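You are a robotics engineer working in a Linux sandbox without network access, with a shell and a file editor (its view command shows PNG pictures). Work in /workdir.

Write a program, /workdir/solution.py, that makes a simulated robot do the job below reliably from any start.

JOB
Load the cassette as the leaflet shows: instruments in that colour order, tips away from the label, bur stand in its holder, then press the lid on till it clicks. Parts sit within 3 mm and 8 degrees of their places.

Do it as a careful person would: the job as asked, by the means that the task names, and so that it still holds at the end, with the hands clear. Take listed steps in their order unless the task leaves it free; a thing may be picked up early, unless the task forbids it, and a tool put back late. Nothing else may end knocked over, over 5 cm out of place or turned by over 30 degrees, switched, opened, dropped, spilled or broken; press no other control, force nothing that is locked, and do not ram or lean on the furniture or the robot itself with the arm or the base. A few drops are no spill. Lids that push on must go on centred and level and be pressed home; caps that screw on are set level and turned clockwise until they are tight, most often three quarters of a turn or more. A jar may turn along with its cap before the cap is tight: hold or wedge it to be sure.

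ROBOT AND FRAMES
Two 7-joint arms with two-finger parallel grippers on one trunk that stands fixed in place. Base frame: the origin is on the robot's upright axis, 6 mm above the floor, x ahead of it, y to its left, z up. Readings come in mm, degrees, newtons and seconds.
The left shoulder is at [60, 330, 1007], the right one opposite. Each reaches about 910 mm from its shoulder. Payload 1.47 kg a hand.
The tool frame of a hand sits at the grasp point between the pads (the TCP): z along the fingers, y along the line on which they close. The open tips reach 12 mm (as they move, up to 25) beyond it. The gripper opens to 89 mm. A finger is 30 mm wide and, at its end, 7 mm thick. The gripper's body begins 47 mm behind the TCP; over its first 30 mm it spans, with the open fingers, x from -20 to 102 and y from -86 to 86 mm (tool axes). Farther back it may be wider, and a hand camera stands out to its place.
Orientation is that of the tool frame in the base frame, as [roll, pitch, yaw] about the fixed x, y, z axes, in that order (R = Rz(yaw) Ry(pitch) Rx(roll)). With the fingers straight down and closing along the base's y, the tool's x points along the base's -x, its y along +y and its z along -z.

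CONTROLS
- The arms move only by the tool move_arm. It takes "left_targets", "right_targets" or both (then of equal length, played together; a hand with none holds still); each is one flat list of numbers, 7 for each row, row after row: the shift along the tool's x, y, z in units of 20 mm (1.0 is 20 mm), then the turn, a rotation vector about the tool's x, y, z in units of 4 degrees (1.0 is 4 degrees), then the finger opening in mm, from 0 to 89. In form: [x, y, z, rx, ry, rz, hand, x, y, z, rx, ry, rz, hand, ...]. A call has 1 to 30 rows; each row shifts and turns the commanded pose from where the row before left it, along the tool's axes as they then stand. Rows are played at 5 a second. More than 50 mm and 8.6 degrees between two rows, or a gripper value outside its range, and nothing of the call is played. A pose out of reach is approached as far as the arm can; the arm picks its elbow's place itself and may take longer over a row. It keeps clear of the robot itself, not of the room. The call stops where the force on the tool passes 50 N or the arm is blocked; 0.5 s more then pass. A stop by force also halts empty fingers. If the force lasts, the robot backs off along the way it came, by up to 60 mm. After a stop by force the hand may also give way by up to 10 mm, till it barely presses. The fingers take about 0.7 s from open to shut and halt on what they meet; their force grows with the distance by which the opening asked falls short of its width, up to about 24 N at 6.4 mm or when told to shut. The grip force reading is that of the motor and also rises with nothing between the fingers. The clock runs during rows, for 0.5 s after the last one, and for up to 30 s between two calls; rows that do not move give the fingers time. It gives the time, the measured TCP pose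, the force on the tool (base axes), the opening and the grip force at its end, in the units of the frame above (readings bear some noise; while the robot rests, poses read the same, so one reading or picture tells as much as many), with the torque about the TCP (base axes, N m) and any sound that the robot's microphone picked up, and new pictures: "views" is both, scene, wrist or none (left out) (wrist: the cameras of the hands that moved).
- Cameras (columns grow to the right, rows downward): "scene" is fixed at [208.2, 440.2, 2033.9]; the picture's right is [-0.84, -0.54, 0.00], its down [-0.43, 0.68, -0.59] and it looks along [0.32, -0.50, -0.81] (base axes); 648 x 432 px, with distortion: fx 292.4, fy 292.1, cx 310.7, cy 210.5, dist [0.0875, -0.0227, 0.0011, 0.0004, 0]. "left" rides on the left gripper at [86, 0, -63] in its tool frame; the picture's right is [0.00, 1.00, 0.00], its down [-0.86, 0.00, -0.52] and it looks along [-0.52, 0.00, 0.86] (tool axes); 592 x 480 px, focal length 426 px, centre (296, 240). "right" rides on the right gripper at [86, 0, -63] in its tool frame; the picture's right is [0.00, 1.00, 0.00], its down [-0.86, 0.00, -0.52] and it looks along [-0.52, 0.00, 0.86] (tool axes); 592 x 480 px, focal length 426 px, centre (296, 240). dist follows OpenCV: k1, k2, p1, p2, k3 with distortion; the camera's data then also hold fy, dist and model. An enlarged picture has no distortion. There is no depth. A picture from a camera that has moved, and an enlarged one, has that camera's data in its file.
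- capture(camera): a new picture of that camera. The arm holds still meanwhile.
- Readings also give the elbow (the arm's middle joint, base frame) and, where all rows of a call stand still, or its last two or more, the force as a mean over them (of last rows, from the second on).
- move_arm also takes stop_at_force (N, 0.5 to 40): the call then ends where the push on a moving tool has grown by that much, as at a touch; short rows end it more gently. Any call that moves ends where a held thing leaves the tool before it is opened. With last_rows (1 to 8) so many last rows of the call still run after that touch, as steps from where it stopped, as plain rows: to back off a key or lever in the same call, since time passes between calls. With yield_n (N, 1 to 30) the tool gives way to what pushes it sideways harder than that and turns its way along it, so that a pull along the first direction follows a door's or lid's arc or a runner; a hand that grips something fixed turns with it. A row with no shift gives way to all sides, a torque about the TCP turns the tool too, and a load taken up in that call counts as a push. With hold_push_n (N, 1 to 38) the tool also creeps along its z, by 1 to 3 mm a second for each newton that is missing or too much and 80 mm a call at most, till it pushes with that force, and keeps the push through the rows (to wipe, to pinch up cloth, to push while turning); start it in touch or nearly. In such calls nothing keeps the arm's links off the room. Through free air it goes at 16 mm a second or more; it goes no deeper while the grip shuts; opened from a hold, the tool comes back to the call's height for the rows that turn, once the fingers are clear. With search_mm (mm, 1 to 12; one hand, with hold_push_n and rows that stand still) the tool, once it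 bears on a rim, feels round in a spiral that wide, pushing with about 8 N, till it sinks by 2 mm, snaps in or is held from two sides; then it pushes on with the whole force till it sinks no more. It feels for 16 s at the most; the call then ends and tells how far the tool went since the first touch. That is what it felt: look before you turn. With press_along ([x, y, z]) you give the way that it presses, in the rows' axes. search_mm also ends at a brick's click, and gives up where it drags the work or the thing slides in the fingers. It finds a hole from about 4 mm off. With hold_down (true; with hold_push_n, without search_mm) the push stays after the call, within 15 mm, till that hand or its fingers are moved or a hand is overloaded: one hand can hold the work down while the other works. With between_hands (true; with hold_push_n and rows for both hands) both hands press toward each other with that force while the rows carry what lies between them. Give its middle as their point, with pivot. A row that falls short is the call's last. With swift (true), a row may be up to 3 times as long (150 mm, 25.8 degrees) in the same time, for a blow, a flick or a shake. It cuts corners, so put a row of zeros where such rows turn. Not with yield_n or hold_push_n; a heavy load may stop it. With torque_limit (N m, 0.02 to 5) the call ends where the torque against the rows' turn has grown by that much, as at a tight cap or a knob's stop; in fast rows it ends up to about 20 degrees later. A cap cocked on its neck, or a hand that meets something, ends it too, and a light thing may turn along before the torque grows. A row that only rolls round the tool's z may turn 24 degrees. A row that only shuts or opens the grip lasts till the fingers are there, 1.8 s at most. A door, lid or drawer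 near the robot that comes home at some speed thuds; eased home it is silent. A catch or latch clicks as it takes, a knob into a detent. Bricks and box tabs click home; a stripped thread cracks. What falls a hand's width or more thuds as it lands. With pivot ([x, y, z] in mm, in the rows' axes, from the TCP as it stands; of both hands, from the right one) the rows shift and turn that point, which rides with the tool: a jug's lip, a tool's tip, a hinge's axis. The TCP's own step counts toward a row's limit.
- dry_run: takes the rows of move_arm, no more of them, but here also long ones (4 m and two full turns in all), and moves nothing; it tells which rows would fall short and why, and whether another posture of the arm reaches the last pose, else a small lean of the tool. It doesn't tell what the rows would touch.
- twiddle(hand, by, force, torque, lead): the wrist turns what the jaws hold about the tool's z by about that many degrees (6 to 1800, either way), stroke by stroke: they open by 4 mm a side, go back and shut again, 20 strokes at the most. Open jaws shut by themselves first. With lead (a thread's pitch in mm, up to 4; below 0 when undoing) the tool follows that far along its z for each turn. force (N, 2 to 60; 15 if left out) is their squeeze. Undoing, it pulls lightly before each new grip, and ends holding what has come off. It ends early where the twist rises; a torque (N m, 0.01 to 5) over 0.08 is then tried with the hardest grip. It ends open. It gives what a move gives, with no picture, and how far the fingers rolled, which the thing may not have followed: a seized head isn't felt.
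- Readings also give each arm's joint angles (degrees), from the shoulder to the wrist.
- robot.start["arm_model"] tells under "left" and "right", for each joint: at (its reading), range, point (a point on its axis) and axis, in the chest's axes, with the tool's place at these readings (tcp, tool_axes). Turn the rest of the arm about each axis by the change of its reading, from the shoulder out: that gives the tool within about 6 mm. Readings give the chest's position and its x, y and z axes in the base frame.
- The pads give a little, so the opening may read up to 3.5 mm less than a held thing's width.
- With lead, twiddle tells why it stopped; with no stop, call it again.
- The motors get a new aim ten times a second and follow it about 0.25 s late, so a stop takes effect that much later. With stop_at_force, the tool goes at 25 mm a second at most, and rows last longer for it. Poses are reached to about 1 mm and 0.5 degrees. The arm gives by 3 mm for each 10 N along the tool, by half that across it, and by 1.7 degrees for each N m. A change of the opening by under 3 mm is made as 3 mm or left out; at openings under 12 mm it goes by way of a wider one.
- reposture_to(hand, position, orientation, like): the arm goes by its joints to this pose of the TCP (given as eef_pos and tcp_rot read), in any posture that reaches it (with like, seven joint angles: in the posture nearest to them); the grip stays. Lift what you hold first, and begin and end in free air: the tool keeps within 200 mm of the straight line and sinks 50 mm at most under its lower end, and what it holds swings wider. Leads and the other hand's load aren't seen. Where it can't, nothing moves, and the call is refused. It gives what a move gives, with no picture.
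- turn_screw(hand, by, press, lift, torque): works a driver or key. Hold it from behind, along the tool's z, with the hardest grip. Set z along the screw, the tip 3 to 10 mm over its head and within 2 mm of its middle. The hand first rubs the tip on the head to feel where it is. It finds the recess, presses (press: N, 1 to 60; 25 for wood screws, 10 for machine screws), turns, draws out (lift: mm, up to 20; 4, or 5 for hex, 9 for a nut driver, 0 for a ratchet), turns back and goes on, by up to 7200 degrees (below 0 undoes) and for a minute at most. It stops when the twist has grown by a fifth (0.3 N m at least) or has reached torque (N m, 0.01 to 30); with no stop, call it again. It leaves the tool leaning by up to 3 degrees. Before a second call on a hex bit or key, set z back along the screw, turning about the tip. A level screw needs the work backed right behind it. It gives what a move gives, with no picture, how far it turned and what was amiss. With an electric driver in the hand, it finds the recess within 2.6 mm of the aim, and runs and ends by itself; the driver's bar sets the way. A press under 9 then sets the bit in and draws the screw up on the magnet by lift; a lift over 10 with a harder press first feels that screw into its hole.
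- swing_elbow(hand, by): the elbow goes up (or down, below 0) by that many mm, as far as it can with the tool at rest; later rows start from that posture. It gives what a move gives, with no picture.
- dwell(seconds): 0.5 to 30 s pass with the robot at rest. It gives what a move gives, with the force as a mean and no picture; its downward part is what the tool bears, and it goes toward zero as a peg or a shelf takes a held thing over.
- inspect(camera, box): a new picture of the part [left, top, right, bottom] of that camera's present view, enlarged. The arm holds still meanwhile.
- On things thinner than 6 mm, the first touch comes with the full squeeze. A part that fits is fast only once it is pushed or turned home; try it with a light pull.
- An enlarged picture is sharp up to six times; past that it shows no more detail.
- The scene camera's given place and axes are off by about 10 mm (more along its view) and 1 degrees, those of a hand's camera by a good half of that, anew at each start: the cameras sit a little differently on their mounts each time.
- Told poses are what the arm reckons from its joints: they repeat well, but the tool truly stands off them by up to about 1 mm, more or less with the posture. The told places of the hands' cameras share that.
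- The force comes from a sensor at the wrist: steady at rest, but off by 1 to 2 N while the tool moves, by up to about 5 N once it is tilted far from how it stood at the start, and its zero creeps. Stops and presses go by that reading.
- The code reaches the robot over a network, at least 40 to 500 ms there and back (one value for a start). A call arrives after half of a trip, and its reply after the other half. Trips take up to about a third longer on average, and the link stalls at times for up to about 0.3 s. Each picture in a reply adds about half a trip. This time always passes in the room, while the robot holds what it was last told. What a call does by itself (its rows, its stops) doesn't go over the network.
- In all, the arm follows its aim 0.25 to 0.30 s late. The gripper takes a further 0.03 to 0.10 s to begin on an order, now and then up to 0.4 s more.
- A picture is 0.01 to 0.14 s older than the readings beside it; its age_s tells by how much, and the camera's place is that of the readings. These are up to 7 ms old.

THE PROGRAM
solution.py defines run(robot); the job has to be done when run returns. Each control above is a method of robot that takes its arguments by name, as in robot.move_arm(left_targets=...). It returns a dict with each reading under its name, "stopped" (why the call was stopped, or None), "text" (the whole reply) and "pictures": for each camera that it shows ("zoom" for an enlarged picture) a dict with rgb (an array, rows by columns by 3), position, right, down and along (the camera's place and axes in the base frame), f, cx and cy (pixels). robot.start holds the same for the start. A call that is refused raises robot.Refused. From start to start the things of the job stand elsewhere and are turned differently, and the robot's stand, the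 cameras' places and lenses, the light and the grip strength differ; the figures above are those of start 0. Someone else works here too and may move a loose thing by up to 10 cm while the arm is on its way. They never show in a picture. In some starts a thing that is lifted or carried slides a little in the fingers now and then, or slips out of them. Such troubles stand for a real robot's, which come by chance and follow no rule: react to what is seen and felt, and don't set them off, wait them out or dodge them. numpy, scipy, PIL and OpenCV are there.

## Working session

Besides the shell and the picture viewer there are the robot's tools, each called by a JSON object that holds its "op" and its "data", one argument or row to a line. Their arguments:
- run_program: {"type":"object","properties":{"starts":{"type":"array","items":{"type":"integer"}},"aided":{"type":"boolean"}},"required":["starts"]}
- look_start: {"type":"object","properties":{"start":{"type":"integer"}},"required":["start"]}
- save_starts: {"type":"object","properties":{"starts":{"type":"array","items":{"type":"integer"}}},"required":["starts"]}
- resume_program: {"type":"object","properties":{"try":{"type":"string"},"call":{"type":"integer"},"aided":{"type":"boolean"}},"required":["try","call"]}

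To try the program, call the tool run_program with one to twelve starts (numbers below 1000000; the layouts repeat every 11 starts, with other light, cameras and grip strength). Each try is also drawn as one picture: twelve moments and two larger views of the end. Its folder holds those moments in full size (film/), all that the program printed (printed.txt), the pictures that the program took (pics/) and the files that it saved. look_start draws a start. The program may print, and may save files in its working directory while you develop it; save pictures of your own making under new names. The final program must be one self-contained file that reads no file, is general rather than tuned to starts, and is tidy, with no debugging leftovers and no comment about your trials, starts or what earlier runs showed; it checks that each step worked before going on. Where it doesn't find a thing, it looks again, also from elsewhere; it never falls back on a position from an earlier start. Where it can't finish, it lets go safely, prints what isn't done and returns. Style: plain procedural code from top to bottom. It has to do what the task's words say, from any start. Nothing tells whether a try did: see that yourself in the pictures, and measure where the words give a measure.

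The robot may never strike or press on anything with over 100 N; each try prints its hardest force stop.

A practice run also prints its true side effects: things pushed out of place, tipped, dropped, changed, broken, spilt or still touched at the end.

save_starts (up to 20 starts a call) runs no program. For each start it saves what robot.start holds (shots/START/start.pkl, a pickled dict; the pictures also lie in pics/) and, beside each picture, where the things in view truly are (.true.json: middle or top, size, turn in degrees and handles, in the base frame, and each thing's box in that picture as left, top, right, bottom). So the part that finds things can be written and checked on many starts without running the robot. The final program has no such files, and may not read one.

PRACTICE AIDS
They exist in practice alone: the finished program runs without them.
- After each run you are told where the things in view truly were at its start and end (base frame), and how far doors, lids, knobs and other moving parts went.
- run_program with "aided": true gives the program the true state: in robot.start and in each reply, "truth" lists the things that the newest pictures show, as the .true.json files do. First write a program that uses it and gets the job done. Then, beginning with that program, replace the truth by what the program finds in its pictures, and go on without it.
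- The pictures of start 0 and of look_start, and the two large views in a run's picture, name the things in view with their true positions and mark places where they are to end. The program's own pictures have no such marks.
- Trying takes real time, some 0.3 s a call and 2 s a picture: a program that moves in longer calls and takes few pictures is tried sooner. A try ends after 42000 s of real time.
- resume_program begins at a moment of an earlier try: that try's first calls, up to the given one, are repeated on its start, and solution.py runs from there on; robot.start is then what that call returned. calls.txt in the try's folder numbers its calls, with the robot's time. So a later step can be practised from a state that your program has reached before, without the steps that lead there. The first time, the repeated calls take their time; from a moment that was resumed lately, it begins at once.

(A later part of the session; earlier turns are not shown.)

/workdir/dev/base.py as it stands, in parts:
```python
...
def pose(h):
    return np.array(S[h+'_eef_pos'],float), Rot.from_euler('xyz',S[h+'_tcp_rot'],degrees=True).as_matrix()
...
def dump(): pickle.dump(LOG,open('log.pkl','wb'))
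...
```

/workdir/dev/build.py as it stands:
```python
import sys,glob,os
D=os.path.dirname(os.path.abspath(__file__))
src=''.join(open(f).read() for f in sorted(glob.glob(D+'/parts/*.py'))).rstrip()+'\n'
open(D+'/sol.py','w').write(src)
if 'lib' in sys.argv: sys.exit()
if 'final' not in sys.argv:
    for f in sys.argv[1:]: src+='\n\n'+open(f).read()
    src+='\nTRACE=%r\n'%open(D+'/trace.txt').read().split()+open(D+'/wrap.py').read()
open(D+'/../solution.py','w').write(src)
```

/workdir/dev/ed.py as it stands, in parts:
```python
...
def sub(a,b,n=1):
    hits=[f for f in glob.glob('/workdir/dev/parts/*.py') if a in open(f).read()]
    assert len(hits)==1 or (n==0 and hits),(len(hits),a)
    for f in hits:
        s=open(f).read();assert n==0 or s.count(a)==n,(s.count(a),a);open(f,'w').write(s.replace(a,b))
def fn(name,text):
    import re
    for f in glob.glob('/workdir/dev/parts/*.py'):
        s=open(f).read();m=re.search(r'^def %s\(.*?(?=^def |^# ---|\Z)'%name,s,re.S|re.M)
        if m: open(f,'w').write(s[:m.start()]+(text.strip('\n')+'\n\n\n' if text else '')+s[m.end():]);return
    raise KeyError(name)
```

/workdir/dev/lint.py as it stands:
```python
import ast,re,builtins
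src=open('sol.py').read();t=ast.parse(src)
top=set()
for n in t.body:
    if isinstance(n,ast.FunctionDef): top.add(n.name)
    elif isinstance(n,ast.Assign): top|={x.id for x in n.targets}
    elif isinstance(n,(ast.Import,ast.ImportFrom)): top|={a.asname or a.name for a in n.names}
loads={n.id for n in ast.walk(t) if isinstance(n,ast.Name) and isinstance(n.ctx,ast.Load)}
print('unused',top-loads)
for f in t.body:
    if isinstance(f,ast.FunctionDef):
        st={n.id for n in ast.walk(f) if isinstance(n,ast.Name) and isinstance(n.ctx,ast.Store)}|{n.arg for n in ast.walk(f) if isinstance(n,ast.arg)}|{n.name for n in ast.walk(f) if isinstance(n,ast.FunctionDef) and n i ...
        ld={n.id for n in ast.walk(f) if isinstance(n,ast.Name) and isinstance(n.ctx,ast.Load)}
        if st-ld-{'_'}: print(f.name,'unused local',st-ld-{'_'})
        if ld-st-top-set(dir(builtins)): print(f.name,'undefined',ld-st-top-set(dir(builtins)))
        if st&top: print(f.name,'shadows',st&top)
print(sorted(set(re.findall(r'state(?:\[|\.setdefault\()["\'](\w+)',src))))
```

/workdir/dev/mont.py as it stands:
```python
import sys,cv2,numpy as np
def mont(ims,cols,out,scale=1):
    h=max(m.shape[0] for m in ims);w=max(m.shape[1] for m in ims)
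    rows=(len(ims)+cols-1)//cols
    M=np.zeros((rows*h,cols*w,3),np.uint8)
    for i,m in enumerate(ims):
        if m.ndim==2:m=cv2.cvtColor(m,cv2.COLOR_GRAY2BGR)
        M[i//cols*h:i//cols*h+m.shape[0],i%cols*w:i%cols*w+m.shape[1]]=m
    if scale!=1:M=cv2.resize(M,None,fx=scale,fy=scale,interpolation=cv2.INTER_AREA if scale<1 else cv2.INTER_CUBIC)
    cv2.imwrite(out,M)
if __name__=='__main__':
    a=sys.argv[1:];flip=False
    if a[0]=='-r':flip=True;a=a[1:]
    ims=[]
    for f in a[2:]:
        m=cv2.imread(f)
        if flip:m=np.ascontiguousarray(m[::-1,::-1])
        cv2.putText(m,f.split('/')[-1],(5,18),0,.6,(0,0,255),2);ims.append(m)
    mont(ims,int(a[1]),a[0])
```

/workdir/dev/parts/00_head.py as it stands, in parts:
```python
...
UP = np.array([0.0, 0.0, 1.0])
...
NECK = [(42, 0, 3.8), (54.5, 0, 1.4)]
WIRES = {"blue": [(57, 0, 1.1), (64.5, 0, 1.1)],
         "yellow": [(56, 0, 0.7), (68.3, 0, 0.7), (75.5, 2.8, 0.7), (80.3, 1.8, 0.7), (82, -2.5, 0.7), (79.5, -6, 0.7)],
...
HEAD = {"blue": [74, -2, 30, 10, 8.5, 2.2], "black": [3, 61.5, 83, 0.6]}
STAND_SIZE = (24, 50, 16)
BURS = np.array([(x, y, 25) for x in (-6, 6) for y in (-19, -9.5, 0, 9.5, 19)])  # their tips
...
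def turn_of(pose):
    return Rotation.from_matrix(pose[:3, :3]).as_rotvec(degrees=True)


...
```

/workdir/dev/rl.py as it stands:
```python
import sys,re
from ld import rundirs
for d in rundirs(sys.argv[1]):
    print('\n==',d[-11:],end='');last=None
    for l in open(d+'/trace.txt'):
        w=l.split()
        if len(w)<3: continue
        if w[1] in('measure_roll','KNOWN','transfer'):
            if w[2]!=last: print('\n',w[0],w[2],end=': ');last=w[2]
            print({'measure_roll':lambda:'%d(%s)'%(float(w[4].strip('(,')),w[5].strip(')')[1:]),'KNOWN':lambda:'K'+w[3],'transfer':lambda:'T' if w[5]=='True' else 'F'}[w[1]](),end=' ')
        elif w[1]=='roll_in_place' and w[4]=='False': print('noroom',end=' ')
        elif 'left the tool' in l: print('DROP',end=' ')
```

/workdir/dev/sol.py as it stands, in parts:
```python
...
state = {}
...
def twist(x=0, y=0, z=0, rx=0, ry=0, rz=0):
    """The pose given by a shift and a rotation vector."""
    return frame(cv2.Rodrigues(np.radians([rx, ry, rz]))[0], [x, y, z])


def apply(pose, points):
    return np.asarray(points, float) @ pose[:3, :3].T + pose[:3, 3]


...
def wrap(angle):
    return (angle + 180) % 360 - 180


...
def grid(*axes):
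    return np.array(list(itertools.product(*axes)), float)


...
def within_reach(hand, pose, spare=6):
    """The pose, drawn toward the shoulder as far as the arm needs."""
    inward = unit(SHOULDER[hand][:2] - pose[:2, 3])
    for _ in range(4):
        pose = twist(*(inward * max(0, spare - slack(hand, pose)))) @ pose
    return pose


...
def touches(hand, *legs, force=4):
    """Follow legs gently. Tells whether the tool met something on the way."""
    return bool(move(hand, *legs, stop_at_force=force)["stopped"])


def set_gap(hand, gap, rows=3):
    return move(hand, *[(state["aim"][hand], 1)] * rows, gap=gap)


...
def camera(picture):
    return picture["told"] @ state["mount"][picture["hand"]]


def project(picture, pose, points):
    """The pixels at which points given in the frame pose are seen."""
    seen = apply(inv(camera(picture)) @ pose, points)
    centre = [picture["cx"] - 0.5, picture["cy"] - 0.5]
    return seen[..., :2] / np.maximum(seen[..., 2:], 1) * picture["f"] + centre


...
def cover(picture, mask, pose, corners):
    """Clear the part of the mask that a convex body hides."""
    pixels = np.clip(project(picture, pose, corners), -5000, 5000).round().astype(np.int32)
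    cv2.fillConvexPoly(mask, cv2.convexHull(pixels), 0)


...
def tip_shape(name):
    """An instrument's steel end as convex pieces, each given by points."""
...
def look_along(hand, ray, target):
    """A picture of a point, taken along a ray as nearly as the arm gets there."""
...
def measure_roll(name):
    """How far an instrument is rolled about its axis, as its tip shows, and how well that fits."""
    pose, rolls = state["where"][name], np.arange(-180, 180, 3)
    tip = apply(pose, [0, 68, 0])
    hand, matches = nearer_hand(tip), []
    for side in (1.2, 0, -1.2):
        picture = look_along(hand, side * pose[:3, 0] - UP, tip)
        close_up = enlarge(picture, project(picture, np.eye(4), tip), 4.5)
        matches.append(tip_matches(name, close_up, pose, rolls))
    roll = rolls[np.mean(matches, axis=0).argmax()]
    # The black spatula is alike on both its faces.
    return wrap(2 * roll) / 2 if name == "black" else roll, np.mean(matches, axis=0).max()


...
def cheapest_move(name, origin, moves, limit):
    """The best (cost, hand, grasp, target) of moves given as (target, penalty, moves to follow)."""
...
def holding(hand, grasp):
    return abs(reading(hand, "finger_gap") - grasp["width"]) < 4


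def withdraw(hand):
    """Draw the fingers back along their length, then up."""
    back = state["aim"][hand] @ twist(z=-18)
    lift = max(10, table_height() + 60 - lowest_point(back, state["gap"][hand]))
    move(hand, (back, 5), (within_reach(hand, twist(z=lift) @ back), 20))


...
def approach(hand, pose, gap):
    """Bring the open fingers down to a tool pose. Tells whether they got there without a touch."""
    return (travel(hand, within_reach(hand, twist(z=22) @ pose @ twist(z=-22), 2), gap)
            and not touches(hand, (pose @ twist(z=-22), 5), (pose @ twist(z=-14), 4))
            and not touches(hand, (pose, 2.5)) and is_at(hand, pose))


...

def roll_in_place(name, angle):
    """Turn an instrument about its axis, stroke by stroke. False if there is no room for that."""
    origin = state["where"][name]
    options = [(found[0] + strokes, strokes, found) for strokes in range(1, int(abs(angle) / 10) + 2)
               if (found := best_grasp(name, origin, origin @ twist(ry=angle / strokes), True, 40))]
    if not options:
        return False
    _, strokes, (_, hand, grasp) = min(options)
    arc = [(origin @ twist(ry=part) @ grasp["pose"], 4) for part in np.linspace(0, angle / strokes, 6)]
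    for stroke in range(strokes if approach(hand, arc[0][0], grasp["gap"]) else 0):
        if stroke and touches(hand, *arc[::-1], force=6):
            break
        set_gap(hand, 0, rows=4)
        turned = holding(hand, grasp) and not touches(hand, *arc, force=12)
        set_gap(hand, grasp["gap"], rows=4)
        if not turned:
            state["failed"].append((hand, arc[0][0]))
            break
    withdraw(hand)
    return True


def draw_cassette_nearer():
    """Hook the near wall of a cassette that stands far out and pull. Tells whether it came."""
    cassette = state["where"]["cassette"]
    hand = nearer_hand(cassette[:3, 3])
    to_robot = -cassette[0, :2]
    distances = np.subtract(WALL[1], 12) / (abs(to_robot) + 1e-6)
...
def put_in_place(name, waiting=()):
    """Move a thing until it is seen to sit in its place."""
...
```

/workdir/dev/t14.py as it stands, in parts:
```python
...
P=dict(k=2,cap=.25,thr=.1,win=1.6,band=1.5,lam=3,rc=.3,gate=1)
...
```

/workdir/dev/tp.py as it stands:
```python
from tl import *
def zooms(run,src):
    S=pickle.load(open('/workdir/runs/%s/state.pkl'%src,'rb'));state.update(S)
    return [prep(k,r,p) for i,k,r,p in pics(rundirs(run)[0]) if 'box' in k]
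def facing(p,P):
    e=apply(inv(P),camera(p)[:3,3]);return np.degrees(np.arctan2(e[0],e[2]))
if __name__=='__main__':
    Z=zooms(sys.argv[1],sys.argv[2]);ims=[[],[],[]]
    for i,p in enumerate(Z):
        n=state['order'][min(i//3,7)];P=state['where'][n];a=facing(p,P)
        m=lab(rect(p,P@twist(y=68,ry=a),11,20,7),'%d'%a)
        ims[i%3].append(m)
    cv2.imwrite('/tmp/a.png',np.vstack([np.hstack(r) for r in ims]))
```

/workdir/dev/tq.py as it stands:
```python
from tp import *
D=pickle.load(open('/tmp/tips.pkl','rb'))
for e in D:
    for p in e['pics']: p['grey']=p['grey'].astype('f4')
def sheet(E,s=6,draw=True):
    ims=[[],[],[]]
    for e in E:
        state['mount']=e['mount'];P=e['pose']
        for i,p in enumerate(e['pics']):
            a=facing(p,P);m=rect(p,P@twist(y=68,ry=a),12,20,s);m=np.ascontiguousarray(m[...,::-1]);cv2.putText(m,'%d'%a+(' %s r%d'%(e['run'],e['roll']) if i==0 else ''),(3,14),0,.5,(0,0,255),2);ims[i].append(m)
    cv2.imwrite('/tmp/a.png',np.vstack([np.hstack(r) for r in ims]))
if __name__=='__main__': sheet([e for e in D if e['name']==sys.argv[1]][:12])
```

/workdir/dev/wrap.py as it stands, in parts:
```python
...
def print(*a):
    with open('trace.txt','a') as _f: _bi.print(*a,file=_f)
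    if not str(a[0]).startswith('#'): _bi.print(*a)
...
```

View /tmp/a.png

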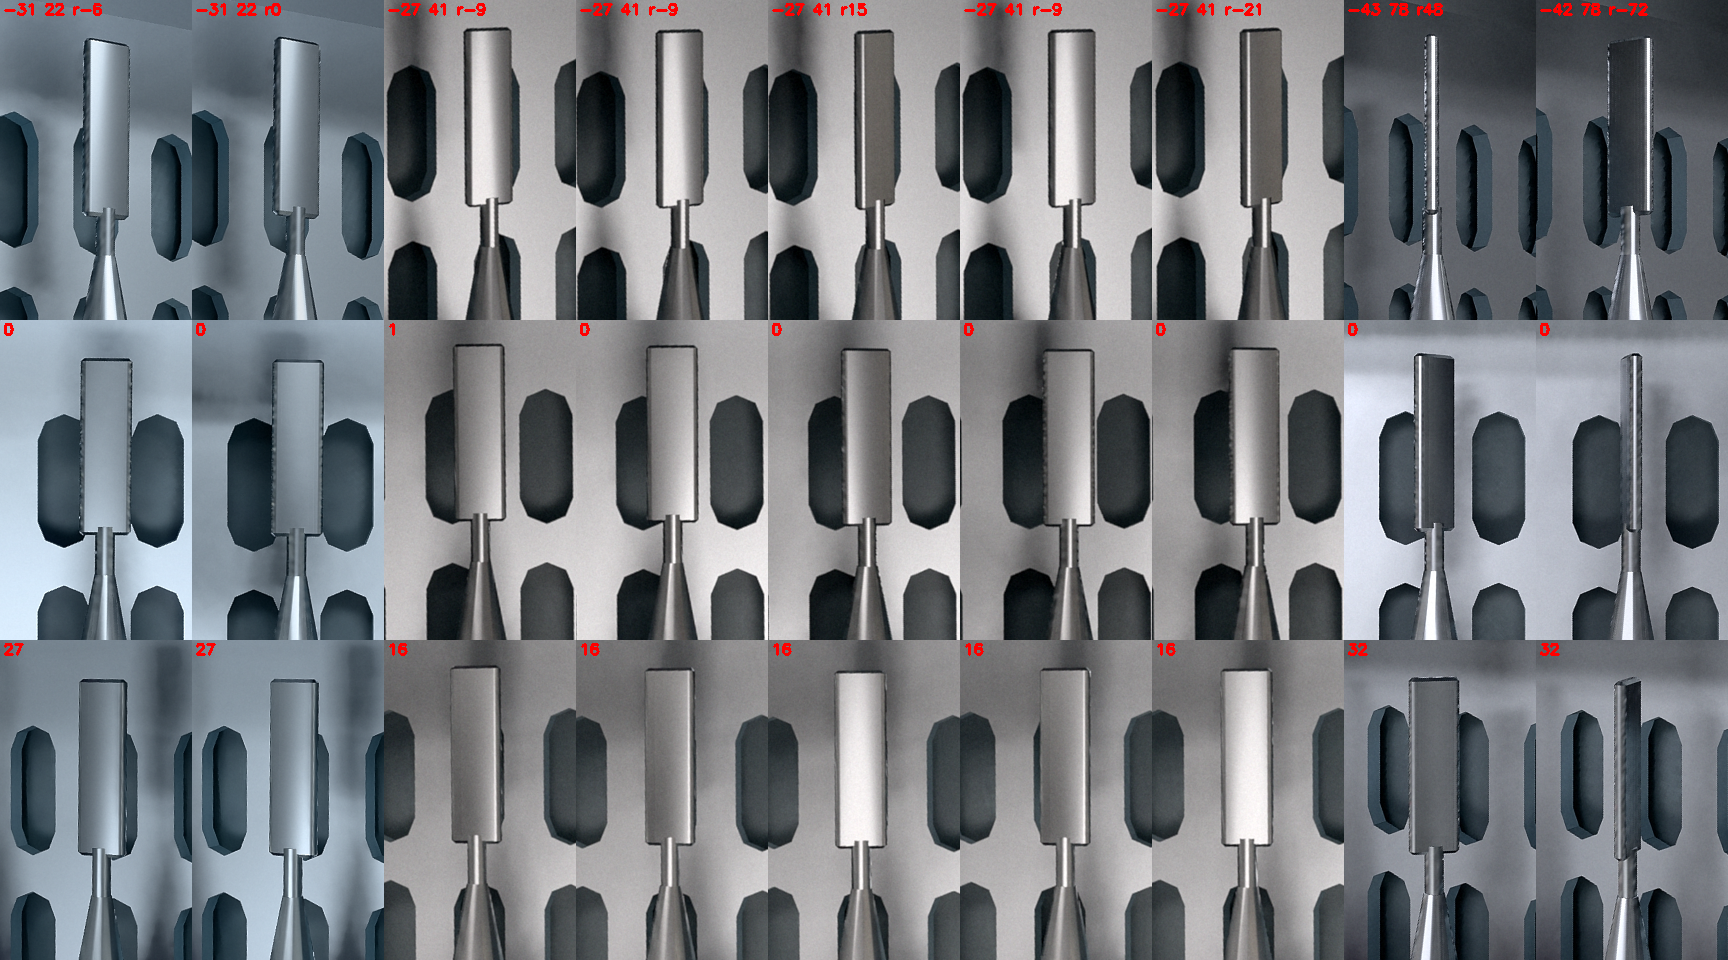

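```bash
cd /workdir/dev; cat > t51.py <<'E'
from tq import *
cv2.setNumThreads(1)
E=[e for e in D if e['name']=='black']
def field(image,half,sig,k,c):
    if half: image=cv2.pyrDown(image)
    down,right=np.gradient(cv2.GaussianBlur(image,(0,0),sig))
    en=cv2.dilate(right**2+down**2,np.ones((k,k),np.uint8))
    return np.dstack([right**2-down**2,2*right*down])/(en+c)[...,None]
def tm(p,P,rolls,half,sig,k,c,face,W=3.1,T=.6,C=.3):
    uv=project(p,P,grid([-8,8],[48,88],[-8,8]));a=np.maximum(uv.min(0).astype(int),0);b=uv.max(0).astype(int);S=np.s_[a[1]:b[1],a[0]:b[0]]
    seen=field(p['grey'][S],half,sig,k,c);m=12 if half else 24;out=[]
    base=np.full_like(p['grey'],120)
    for q in tip_shape('black')[:-1]: cover(p,base,P,q)
    for r in rolls:
        Q=P@twist(ry=r);d=base.copy()
        cover(p,d,Q,np.r_[grid([-W,W],[61.5,83.5],[-T+C,T-C]),grid([-W+C,W-C],[61.5+C,83.5-C],[-T,T])])
        if face:
            s=np.sign(apply(inv(Q),camera(p)[:3,3])[2]);d+=120;cover(p,d,Q,grid([-W+C,W-C],[61.5+C,83.5-C],[s*T]))
        dr=field(d[S],half,sig,k,c)[m:-m,m:-m]
        out.append(cv2.matchTemplate(seen,dr,cv2.TM_CCORR).max()/norm(dr))
    return np.array(out)
R=np.arange(-90,90,3)
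print([int(e['roll']) for e in E])
for v in eval(sys.argv[1]):
    o=[];t=time.time()
    for e in E:
        state['mount']=e['mount'];m=np.mean([tm(p,e['pose'],R,*v) for p in e['pics']],0);o.append(int(R[m.argmax()]))
    print(v,o,round(time.time()-t),flush=True)
E
(python3 t51.py "[(1,.5,5,60,0),(1,.5,5,60,1),(1,.5,3,30,1)]" > /tmp/o1 &  sleep 3; python3 t51.py "[(0,1,7,15,0),(0,1,7,15,1),(0,1,5,15,1)]" > /tmp/o2; wait); cat /tmp/o1 /tmp/o2; python3 - <<'E'
from tq import *
E=[e for e in D if e['name']=='black']
sheet(E[9:],s=8)
E
```

```text
[-6, 0, -9, -9, 15, -9, -21, 48, -72, 21, -48, -3, -6, -3]
(1, 0.5, 5, 60, 0) [15, -3, -15, -18, 33, 36, -24, 57, -78, 69, -57, -30, -3, 0] 6
(1, 0.5, 5, 60, 1) [-3, -3, 6, 3, 18, 0, 12, 45, -78, 72, -39, 9, -6, -3] 6
(1, 0.5, 3, 30, 1) [-3, -3, 3, 3, 18, 0, 12, 42, -78, -9, -63, 9, -6, -3] 6
[-6, 0, -9, -9, 15, -9, -21, 48, -72, 21, -48, -3, -6, -3]
(0, 1, 7, 15, 0) [-6, -3, 30, 30, 33, 0, 33, 57, -81, 57, -54, -30, -12, -24] 17
(0, 1, 7, 15, 1) [0, 0, 3, 3, 18, 0, 12, 42, -81, -9, -39, -27, -6, -3] 17
(0, 1, 5, 15, 1) [0, 0, 3, 3, 18, 0, 12, 42, -75, -9, -63, -27, -6, -3] 19
```

View /tmp/a.png

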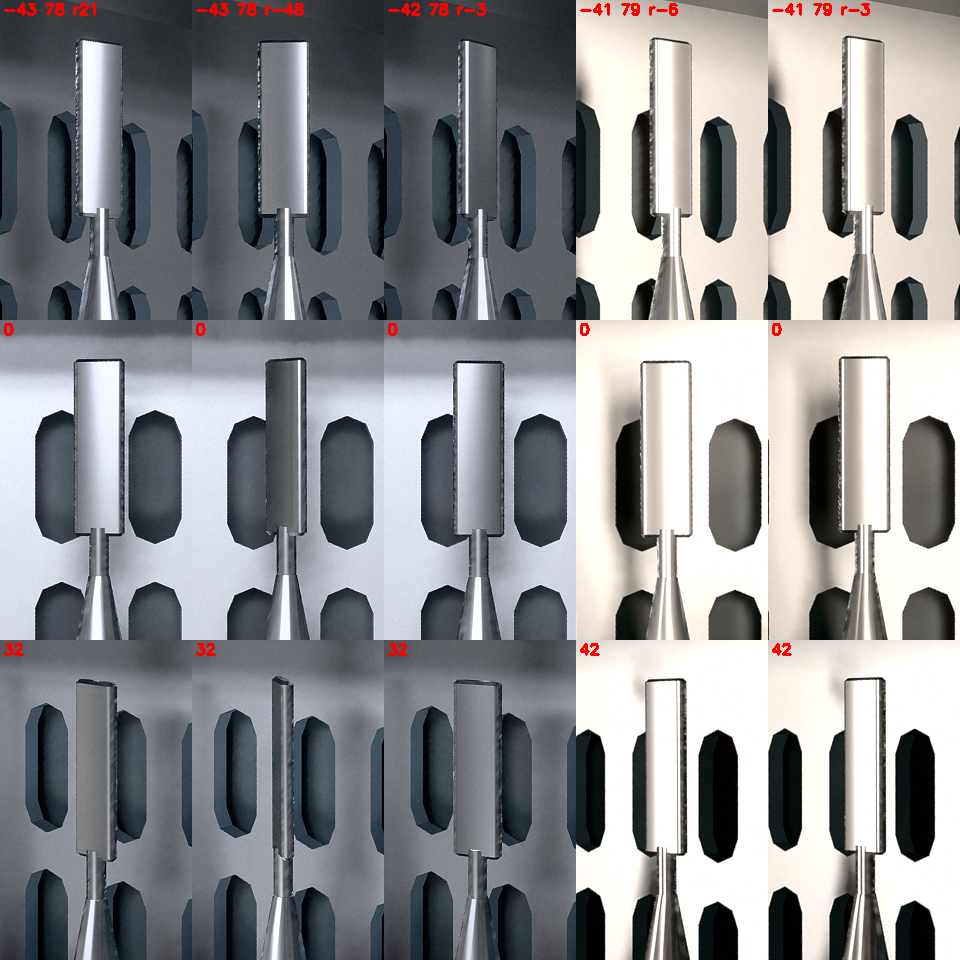

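```bash
cd /workdir/dev; cat > t51.py <<'E'
from tq import *
cv2.setNumThreads(1)
E=[e for e in D if e['name']=='black'];del D[:]
TR=[-1,-1,3,3,17,0,13,45,-78,-11,-40,9,-5,-3]
def field(image,half,sig,k,c):
    if half: image=cv2.pyrDown(image)
    down,right=np.gradient(cv2.GaussianBlur(image,(0,0),sig))
    en=cv2.dilate(right**2+down**2,np.ones((k,k),np.uint8))
    return np.dstack([right**2-down**2,2*right*down])/(en+c)[...,None]
def tm(p,P,rolls,half,sig,k,c,face,m,W=3.1,T=.6,C=.3):
    uv=project(p,P,grid([-8,8],[43,88],[-8,8]));a=np.maximum(uv.min(0).astype(int),0);b=uv.max(0).astype(int);S=np.s_[a[1]:b[1],a[0]:b[0]]
    seen=field(p['grey'][S],half,sig,k,c);out=[]
    base=np.full_like(p['grey'],120)
    for q in tip_shape('black')[:-1]: cover(p,base,P,q)
    for r in rolls:
        Q=P@twist(ry=r);d=base.copy()
        if face<2: cover(p,d,Q,np.r_[grid([-W,W],[61.5,83.5],[-T+C,T-C]),grid([-W+C,W-C],[61.5+C,83.5-C],[-T,T])])
        if face:
            s=np.sign(apply(inv(Q),camera(p)[:3,3])[2]);d+=120;cover(p,d,Q,grid([-W+C,W-C],[61.5+C,83.5-C],[s*T]))
        dr=field(d[S],half,sig,k,c)[m:-m,m:-m]
        out.append((cv2.matchTemplate(seen,dr,cv2.TM_CCORR).max(),norm(dr)))
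    return np.array(out)
R=np.arange(-90,90,3)
print(TR)
for v in eval(sys.argv[1]):
    M=[]
    for e in E:
        state['mount']=e['mount'];M.append([tm(p,e['pose'],R,*v) for p in e['pics']])
    M=np.array(M)
    for pw in (1,1.5,2):
        s=(M[...,0]/M[...,1]**pw).mean(1);near=abs(wrap(2*(R-np.array(TR)[:,None]))/2)<10
        mg=np.where(near,s,0).max(1)/np.where(near,0,s).max(1)
        print(v,pw,(R[s.argmax(1)]-TR).tolist(),np.sort(mg)[:4].round(2),round(s.max(1).min(),2),flush=True)
E
(python3 t51.py "[(1,.5,5,30,1,12),(1,.5,5,30,2,12),(1,.5,3,10,1,12),(1,.5,3,10,2,12),(1,.5,3,10,1,9)]" > /tmp/o1 &  sleep 3; python3 t51.py "[(0,1,5,4,1,20),(0,1,5,4,2,20),(0,1,3,4,1,20)]" > /tmp/o2; wait); cat /tmp/o1 /tmp/o2
```

```text
[-1, -1, 3, 3, 17, 0, 13, 45, -78, -11, -40, 9, -5, -3]
(1, 0.5, 5, 30, 1, 12) 1 [-2, -2, 0, 6, 1, 0, -1, 0, 0, 83, 1, 0, -1, 0] [0.99 1.01 1.01 1.02] 12.24
(1, 0.5, 5, 30, 1, 12) 1.5 [-2, -2, 0, 3, 1, 0, -1, 0, 0, 83, 1, 0, 2, 0] [0.97 1.01 1.02 1.02] 2.49
(1, 0.5, 5, 30, 1, 12) 2 [-2, -2, 0, 3, 1, -21, 2, 0, 0, 83, -23, 0, 2, 0] [0.95 1.   1.   1.01] 0.51
(1, 0.5, 5, 30, 2, 12) 1 [1, 1, 0, 3, -14, 3, -19, -3, 9, 65, 1, 0, 23, 0] [0.94 0.97 0.98 0.99] 11.28
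(1, 0.5, 5, 30, 2, 12) 1.5 [1, 1, 0, 3, -14, 3, -19, -3, 9, 62, 1, 0, 23, 0] [0.94 0.96 0.98 0.99] 2.46
(1, 0.5, 5, 30, 2, 12) 2 [1, 1, 0, 84, -14, 3, -19, 0, 9, 62, 1, 0, 23, 0] [0.94 0.95 0.98 0.99] 0.53
(1, 0.5, 3, 10, 1, 12) 1 [-2, -2, 0, 0, 1, 0, -1, -3, -3, 2, -23, -36, -1, 0] [0.92 0.98 1.   1.01] 14.69
(1, 0.5, 3, 10, 1, 12) 1.5 [-2, -2, 0, 0, 1, -21, -1, 0, -3, 65, -23, -36, -1, 0] [0.91 0.97 0.99 0.99] 2.93
(1, 0.5, 3, 10, 1, 12) 2 [-2, -2, 0, 0, 1, -87, -1, 0, -3, 62, -23, -36, 2, 3] [0.9  0.97 0.97 0.97] 0.59
(1, 0.5, 3, 10, 2, 12) 1 [1, 1, 0, 3, -17, 3, -19, -3, 6, 65, 1, 0, -13, -15] [0.95 0.98 0.98 0.99] 13.3
(1, 0.5, 3, 10, 2, 12) 1.5 [1, 1, 0, 3, -17, 3, -19, -3, 6, 65, 1, 0, -13, -15] [0.95 0.97 0.98 0.99] 2.87
(1, 0.5, 3, 10, 2, 12) 2 [1, 1, 0, -93, -17, -87, -19, -3, 6, 65, 1, 0, -13, -15] [0.95 0.97 0.98 0.98] 0.61
(1, 0.5, 3, 10, 1, 9) 1 [-2, -2, 0, 0, 1, -21, -1, -3, -3, 2, -23, -36, -1, 0] [0.92 0.96 0.98 1.02] 14.49
(1, 0.5, 3, 10, 1, 9) 1.5 [-2, -2, 0, 0, 1, -21, -1, 0, -3, 2, -23, -36, -1, 0] [0.91 0.96 0.97 1.01] 2.87
(1, 0.5, 3, 10, 1, 9) 2 [-2, -2, 0, 0, 1, -21, -1, 0, -3, 83, -23, -36, 2, 3] [0.9  0.95 0.97 0.99] 0.57
[-1, -1, 3, 3, 17, 0, 13, 45, -78, -11, -40, 9, -5, -3]
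(0, 1, 5, 4, 1, 20) 1 [16, 1, 0, 0, 1, 0, -1, -3, -3, 2, -23, -36, -1, 0] [0.93 0.93 0.99 1.02] 21.19
(0, 1, 5, 4, 1, 20) 1.5 [16, 1, 0, 0, 1, 0, -1, -3, -3, 2, -23, -36, -1, 0] [0.9  0.92 0.99 1.01] 3.34
(0, 1, 5, 4, 1, 20) 2 [16, 1, 0, 0, 1, 0, -1, 6, -3, 89, -23, -36, -1, 0] [0.88 0.91 0.99 0.99] 0.52
(0, 1, 5, 4, 2, 20) 1 [1, 1, 0, 0, 1, 3, -19, -3, 6, 65, 1, -3, -13, 90] [0.96 0.98 0.99 0.99] 19.38
(0, 1, 5, 4, 2, 20) 1.5 [1, 1, 0, 0, 1, 3, -19, -3, 6, 65, 1, -3, -13, 90] [0.96 0.97 0.99 0.99] 3.18
(0, 1, 5, 4, 2, 20) 2 [1, 1, 0, 0, 1, 3, -19, -3, 6, 65, 1, 75, -13, 90] [0.96 0.97 0.98 0.99] 0.52
(0, 1, 3, 4, 1, 20) 1 [16, 1, 0, 6, 1, 0, -1, -3, 0, 2, -23, -36, -1, 0] [0.93 0.98 0.98 1.02] 24.26
(0, 1, 3, 4, 1, 20) 1.5 [16, 1, 0, 0, 1, 0, -1, 6, 0, 89, -23, -36, -1, 0] [0.91 0.97 0.98 1.  ] 3.77
(0, 1, 3, 4, 1, 20) 2 [16, 1, 0, 0, 1, 0, -1, 6, 0, 89, -23, -36, -1, 87] [0.9  0.96 0.97 0.98] 0.57
```

```bash
cd /workdir/dev; cat ed.py; cat trace.txt; cat > /tmp/e.py <<'E'
import sys;sys.path.insert(0,'/workdir/dev')
from ed import *
import re
p='/workdir/dev/parts/00_head.py';s=open(p).read()
a=s.index('WIRES = {');b=s.index('STAND_SIZE =')
s=s[:a]+'''WIRES = {"black": [(56, 0, 1.1), (61.5, 0, 1.1)],
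         "blue": [(57, 0, 1.1), (65, 0, 1.1)],
         "green": [(56, 0, 0.5), (69.3, 0, 0.5), (77.9, 4, 0.5), (82.7, -5.3, 0.5)],
         "orange": [(56, 0, 0.6), (68.1, 0, 0.6), (74.9, 2.9, 0.6), (80.3, -2.5, 0.6)],
         "pink": [(56, 0, 0.7), (66.9, 0, 0.7), (73.5, 2.9, 0.7), (79.6, 2, 0.7), (82.5, -3.5, 0.7)],
         "purple": [(56, 0, 0.7), (72.1, 0, 0.7), (79.7, -3.5, 0.7), (80.4, -3.8, 2.3)],
         "red": [(56, 0, 0.7), (69.4, 0, 0.7), (75.6, 3.1, 0.7), (81.9, -4.5, 1.4)],
         "yellow": [(56, 0, 0.5), (68.3, 0, 0.5), (75.6, 3.2, 0.5), (80.7, 1.9, 0.5),
                    (82.4, -1.8, 0.5), (79.7, -5.8, 0.5)]}
HEAD = {"blue": [73.7, -1.9, 28.4, 10, 8.9, 2.3], "black": [3.1, 61.5, 83.5, 0.6]}
'''+s[b:]
open(p,'w').write(s)
fn('roll_in_place','''
def roll_in_place(name, angle):
    """Turn an instrument about its axis where it lies. False if there is no room for that.

    Its handle comes to rest every 45 degrees, so a stroke need only go most of that way.
    """
    origin, strokes = state["where"][name], max(1, round(abs(angle) / 45))
    moves = [(origin @ twist(ry=share * angle / strokes), 40 * (1 - share), None)
             for share in np.linspace(1, 0.6, 9)]
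    best = cheapest_move(name, origin, moves, 50)
    if not best:
        return False
    _, hand, grasp, target = best
    arc = [(origin @ twist(ry=part) @ grasp["pose"], 4)
           for part in np.linspace(0, turn_of(inv(origin) @ target)[1], 6)]
    turning = approach(hand, arc[0][0], grasp["gap"])
    while turning and strokes:
        set_gap(hand, 0, rows=4)
        turning = holding(hand, grasp) and not touches(hand, *arc, force=12)
        set_gap(hand, grasp["gap"], rows=4)
        strokes -= 1
        turning = turning and not (strokes and touches(hand, *arc[::-1], force=6))
    if not turning:
        state["failed"].append((hand, arc[0][0]))
    withdraw(hand)
    return True
''')
sub('''    for _ in range(4):
        put_in_place(name)
        roll, fit''','''    for _ in range(7):
        put_in_place(name)
        roll, fit''')
sub('''    for side in (1.2, 0, -1.2):
        picture = look_along(hand, side * pose[:3, 0] - UP, tip)''','''    for ray in ((1.2, 0.2, -1), (0, 1, -1), (-1.2, 0.2, -1)):
        picture = look_along(hand, pose[:3, :3] @ ray, tip)''')
E
python3 /tmp/e.py; cat > x_known.py <<'E'
_li=load_instrument;_done=set();_rng=np.random.default_rng()
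def load_instrument(name):
    for _ in range((3 if name=='black' else 1)*(name not in _done)):
        _done.add(name);put_in_place(name);measure_roll(name)
        a=45.*_rng.choice([-3,-2,-1,1,2,3,4]);print('#%d KNOWN'%len(_LOG),name,a,roll_in_place(name,a))
    _li(name)
_tmx=tip_matches;_TM=[]
def tip_matches(name,picture,pose,rolls):
    _TM.append((len(_LOG),name,pose));_pk.dump(_TM,open('tips.pkl','wb'))
    return _tmx(name,picture,pose,rolls)
E
python3 build.py x_known.py; python3 lint.py; df -h /workdir /tmp | cat; free -g
```

```text
import glob
def sub(a,b,n=1):
    hits=[f for f in glob.glob('/workdir/dev/parts/*.py') if a in open(f).read()]
    assert len(hits)==1 or (n==0 and hits),(len(hits),a)
    for f in hits:
        s=open(f).read();assert n==0 or s.count(a)==n,(s.count(a),a);open(f,'w').write(s.replace(a,b))
def fn(name,text):
    import re
    for f in glob.glob('/workdir/dev/parts/*.py'):
        s=open(f).read();m=re.search(r'^def %s\(.*?(?=^def |^# ---|\Z)'%name,s,re.S|re.M)
        if m: open(f,'w').write(s[:m.start()]+(text.strip('\n')+'\n\n\n' if text else '')+s[m.end():]);return
    raise KeyError(name)
find_cassette fit_mount feel_floor read_leaflet sight examine track_cassette plan pick_up lower deliver transfer misplacement review_cassette press_lid follow_cassette
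examine_fallen_stand burs_up
plan_stroke roll_clear
measure_roll roll_in_place
unused {'run'}
['aim', 'board', 'clicked', 'decoys', 'failed', 'gap', 'grasps', 'lid_place', 'mount', 'notches', 'order', 'reading', 'rested', 'robot', 'stand_upright', 'to_do', 'where']
Filesystem      Size  Used Avail Use% Mounted on
/dev/vda        252G  9.8G   72G  12% /
/dev/vda        252G  9.8G   72G  12% /
               total        used        free      shared  buff/cache   available
Mem:               3           0           3           0           0           3
Swap:              0           0           0
```

{"op": "run_program", "data": {
  "starts": [102,103],
  "aided": true
}}

```text
start 102: the program ran to its end; ended at 1614 s after 809 calls; force stops 0; side effects: none; picture: runs/038_start102/film.png
truly, at the start (base frame, mm): open instrument cassette middle [696.0, -94.0, 754.0], turned -111.0 degrees; blue mouth mirror middle [697.0, -398.0, 756.0], turned 174.0 degrees; yellow dental probe middle [605.0, -388.0, 756.0], turned -6.0 degrees; green gum probe middle [759.0, -405.0, 756.0], turned 174.0 degrees; orange spoon excavator middle [543.0, -381.0, 757.0], turned 174.0 degrees; red filling plugger middle [636.0, -393.0, 757.0], turned -6.0 degrees; purple ball burnisher middle [728.0, -403.0, 757.0], turned -6.0 degrees; pink hand scaler middle [574.0, -385.0, 757.0], turned 174.0 degrees; black cement spatula middle [667.0, -395.0, 757.0], turned 174.0 degrees; gold bur stand middle [803.0, -409.0, 753.0], turned -6.0 degrees; cassette lid middle [736.0, 234.0, 756.0], turned -6.0 degrees; white instrument board middle [676.0, -396.0, 747.0], turned -96.0 degrees; blue lid board middle [736.0, 234.0, 742.0], turned -96.0 degrees
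truly, at the end (base frame, mm): open instrument cassette middle [696.0, -93.0, 754.0], turned -111.0 degrees; blue mouth mirror middle [735.0, 7.0, 756.0], turned -172.0 degrees; yellow dental probe middle [725.0, -15.0, 755.0], turned -111.0 degrees; green gum probe middle [717.0, -38.0, 755.0], turned -111.0 degrees; orange spoon excavator middle [707.0, -61.0, 756.0], turned -111.0 degrees; red filling plugger middle [698.0, -84.0, 756.0], turned -111.0 degrees; purple ball burnisher middle [689.0, -109.0, 756.0], turned -111.0 degrees; pink hand scaler middle [681.0, -131.0, 756.0], turned -111.0 degrees; black cement spatula middle [673.0, -156.0, 756.0], turned 69.0 degrees; gold bur stand middle [660.0, -191.0, 756.0], turned 69.0 degrees; cassette lid middle [696.0, -93.0, 776.0], turned -111.0 degrees; white instrument board middle [676.0, -396.0, 747.0], turned -96.0 degrees; teal t-shirt middle [846.0, 615.0, 739.0], its own corners (two of the hem, then the upper outer ends) [[586.0, 433.0, 739.0], [587.0, 798.0, 740.0], [973.0, 889.0, 740.0], [972.0, 340.0, 740.0]], the middle of its top edge [1070.0, 614.0, 739.0], 100% lying open
The blue instrument may lie rolled about its axis.
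The cassette is loaded and its lid has clicked home.
END t 1613.5 calls 809 cpu 148

start 103: the program ran to its end; ended at 1444 s after 744 calls; force stops 0; side effects: none; picture: runs/038_start103/film.png
truly, at the start (base frame, mm): open instrument cassette middle [696.0, -103.0, 749.0], turned -95.0 degrees; blue mouth mirror middle [716.0, -396.0, 751.0], turned 173.0 degrees; yellow dental probe middle [624.0, -385.0, 752.0], turned -7.0 degrees; green gum probe middle [777.0, -404.0, 752.0], turned 173.0 degrees; orange spoon excavator middle [562.0, -376.0, 752.0], turned 173.0 degrees; red filling plugger middle [654.0, -390.0, 752.0], turned -7.0 degrees; purple ball burnisher middle [747.0, -402.0, 752.0], turned -7.0 degrees; pink hand scaler middle [593.0, -381.0, 752.0], turned 173.0 degrees; black cement spatula middle [685.0, -392.0, 752.0], turned 173.0 degrees; gold bur stand middle [831.0, -350.0, 749.0], turned -173.0 degrees; cassette lid middle [742.0, 190.0, 751.0], turned 6.0 degrees; white instrument board middle [694.0, -394.0, 743.0], turned -97.0 degrees; blue lid board middle [742.0, 190.0, 737.0], turned -84.0 degrees
truly, at the end (base frame, mm): open instrument cassette middle [697.0, -99.0, 749.0], turned -95.0 degrees; blue mouth mirror middle [706.0, 8.0, 750.0], turned -95.0 degrees; yellow dental probe middle [703.0, -17.0, 751.0], turned -95.0 degrees; green gum probe middle [702.0, -42.0, 751.0], turned -95.0 degrees; orange spoon excavator middle [700.0, -67.0, 751.0], turned 8.0 degrees; red filling plugger middle [697.0, -91.0, 751.0], turned -95.0 degrees; purple ball burnisher middle [694.0, -116.0, 751.0], turned -95.0 degrees; pink hand scaler middle [693.0, -140.0, 751.0], turned -95.0 degrees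; black cement spatula middle [692.0, -166.0, 751.0], turned -94.0 degrees; gold bur stand middle [689.0, -204.0, 752.0], turned 85.0 degrees; cassette lid middle [697.0, -99.0, 771.0], turned 85.0 degrees; white instrument board middle [694.0, -394.0, 743.0], turned -97.0 degrees; teal t-shirt middle [892.0, 570.0, 734.0], its own corners (two of the hem, then the upper outer ends) [[623.0, 400.0, 734.0], [641.0, 765.0, 735.0], [1032.0, 838.0, 735.0], [1005.0, 289.0, 735.0]], the middle of its top edge [1115.0, 559.0, 734.0], 100% lying open
The orange instrument may lie rolled about its axis.
The red instrument may lie rolled about its axis.
The purple instrument may lie rolled about its axis.
The black instrument may lie rolled about its axis.
The cassette is loaded and its lid has clicked home.
END t 1443.5 calls 744 cpu 131
```

```bash
cd /workdir/dev; python3 rl.py 038; echo; grep -h STOP ../runs/038_start10[23]/trace.txt | cut -c1-110 | awk '{$2="";print}' | sort -k2 | awk '{k=$0; sub(/^#[0-9]+ +/,"",k); a[k]=a[k]" "$1} END{for(k in a) print k, a[k]}'; cat lg.py; cat ld.py
```

```text
== 38_start102
 #64 blue: T 3(.65) K-135.0 -90(.69) -90(.71) -90(.69) -90(.72) -90(.69) -90(.70) -90(.70) 
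 #251 yellow: T 0(.80) noroom K-135.0 0(.80) 
 #294 green: T 0(.76) noroom K-45.0 -6(.76) 
 #337 orange: T 0(.76) noroom K-45.0 -3(.79) 
 #380 red: T T 0(.79) noroom K-135.0 0(.81) 
 #438 purple: T 3(.85) noroom K-90.0 0(.86) 
 #481 pink: T 3(.81) K45.0 33(.80) 12(.79) 3(.82) 
 #573 black: T -6(.74) noroom K-135.0 0(.75) K180.0 T -48(.78) K135.0 T 72(.81) 27(.78) -3(.76) 
 #750 stand: F T 
 #797 lid: T 
== 38_start103
 #62 blue: T 3(.66) K-90.0 T -45(.70) -9(.68) 0(.64) 
 #190 yellow: T 0(.76) noroom K-90.0 0(.76) 
 #233 green: T T 0(.81) noroom K-45.0 0(.81) 
 #291 orange: T 0(.80) K180.0 162(.77) 57(.80) noroom 
 #386 red: T 0(.83) K135.0 120(.83) T 45(.79) noroom 
 #488 purple: T -3(.84) K135.0 123(.81) 51(.81) noroom 
 #575 pink: T 6(.78) noroom K-135.0 3(.78) 
 #618 black: T -3(.80) noroom K-135.0 -3(.80) noroom K-135.0 T 0(.80) K45.0 48(.79) noroom 
 #713 stand: T 
 #732 lid: T 
move_arm STOP stopped in row 14 (left hand): the force on the tool changed HEARD None  #107
move_arm STOP None HEARD snap  #740 #805
move_arm STOP stopped in row 12 (right hand): the force on the tool change HEARD None  #35 #479 #62 #633 #659
move_arm STOP stopped in row 10 (right hand): the force on the tool change HEARD None  #35
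move_arm STOP stopped in row 3 (left hand): the force on the tool changed HEARD None  #113 #133 #194 #214 #234
move_arm STOP stopped in row 4 (left hand): the force on the tool changed HEARD None  #174
move_arm STOP stopped in row 19 (left hand): the force on the tool changed HEARD None  #795
move_arm STOP stopped in row 16 (right hand): the force on the tool change HEARD None  #769
move_arm STOP stopped in row 21 (left hand): the force on the tool changed HEARD None  #730
move_arm STOP stopped in row 2 (left hand): the force on the tool changed HEARD None  #154
move_arm STOP stopped in row 17 (right hand): the force on the tool change HEARD None  #711
move_arm STOP stopped in row 5 (right hand): the force on the tool changed HEARD None  #748
move_arm STOP stopped in row 14 (right hand): the force on the tool change HEARD None  #249 #289 #292 #335 #393 #436 #457 #573 #60 #677
move_arm STOP stopped in row 15 (left hand): the force on the tool changed HEARD None  #19
move_arm STOP stopped in row 13 (right hand): the force on the tool change HEARD None  #188 #246 #378 #384 #486 #571 #616 #802
move_arm STOP stopped in row 13 (left hand): the force on the tool changed HEARD None  #19
from tl import *
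d=rundirs(sys.argv[1])[0];st,L=pickle.load(open(d+'/log.pkl','rb'))
for a in sys.argv[2:]:
  lo,hi=map(int,a.split('-'))
  for i in range(lo,hi+1):
    n,k,r=L[i-1]
    if n!='move_arm': continue
    h='left' if 'left_targets' in k else 'right';state['reading']=r;T=tool(h);g=float(reading(h,'finger_gap'))
    print(i,h[0],len(k[h+'_targets'])//7,k[h+'_targets'][-1],'tip',apply(T,[0,0,fingertip(12)]).round(1),np.round(tool_angles(T)),g,reading(h,'ft_force'),(r['stopped'] or '')[15:50])
import pickle,cv2,numpy as np,glob,sys,json,re
from mont import mont
np.set_printoptions(precision=2,suppress=True,linewidth=170)
def rundirs(pat): return sorted(glob.glob(f'/workdir/runs/{pat}*' if '_' not in pat else f'/workdir/runs/{pat}'),key=lambda d:[int(x) for x in re.findall(r'\d+',d)])
def load(d):
    start,L=pickle.load(open(d+'/log.pkl','rb'))
    for n,k,r in L:
        if isinstance(r,dict):
            for p in r['pictures'].values(): p['rgb']=cv2.imdecode(p['rgb'],1)
    return start,L
def pics(d):
    start,L=load(d);R=dict(start);out=[]
    for i,(n,k,r) in enumerate(L):
        if isinstance(r,dict):
            R.update(r);out+=[(i+1,k,dict(R),p) for p in r['pictures'].values()]
    return out
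def lab(rgb,t):
    m=np.ascontiguousarray(rgb[...,::-1]);cv2.putText(m,str(t),(5,24),0,.9,(0,0,255),2);return m
```

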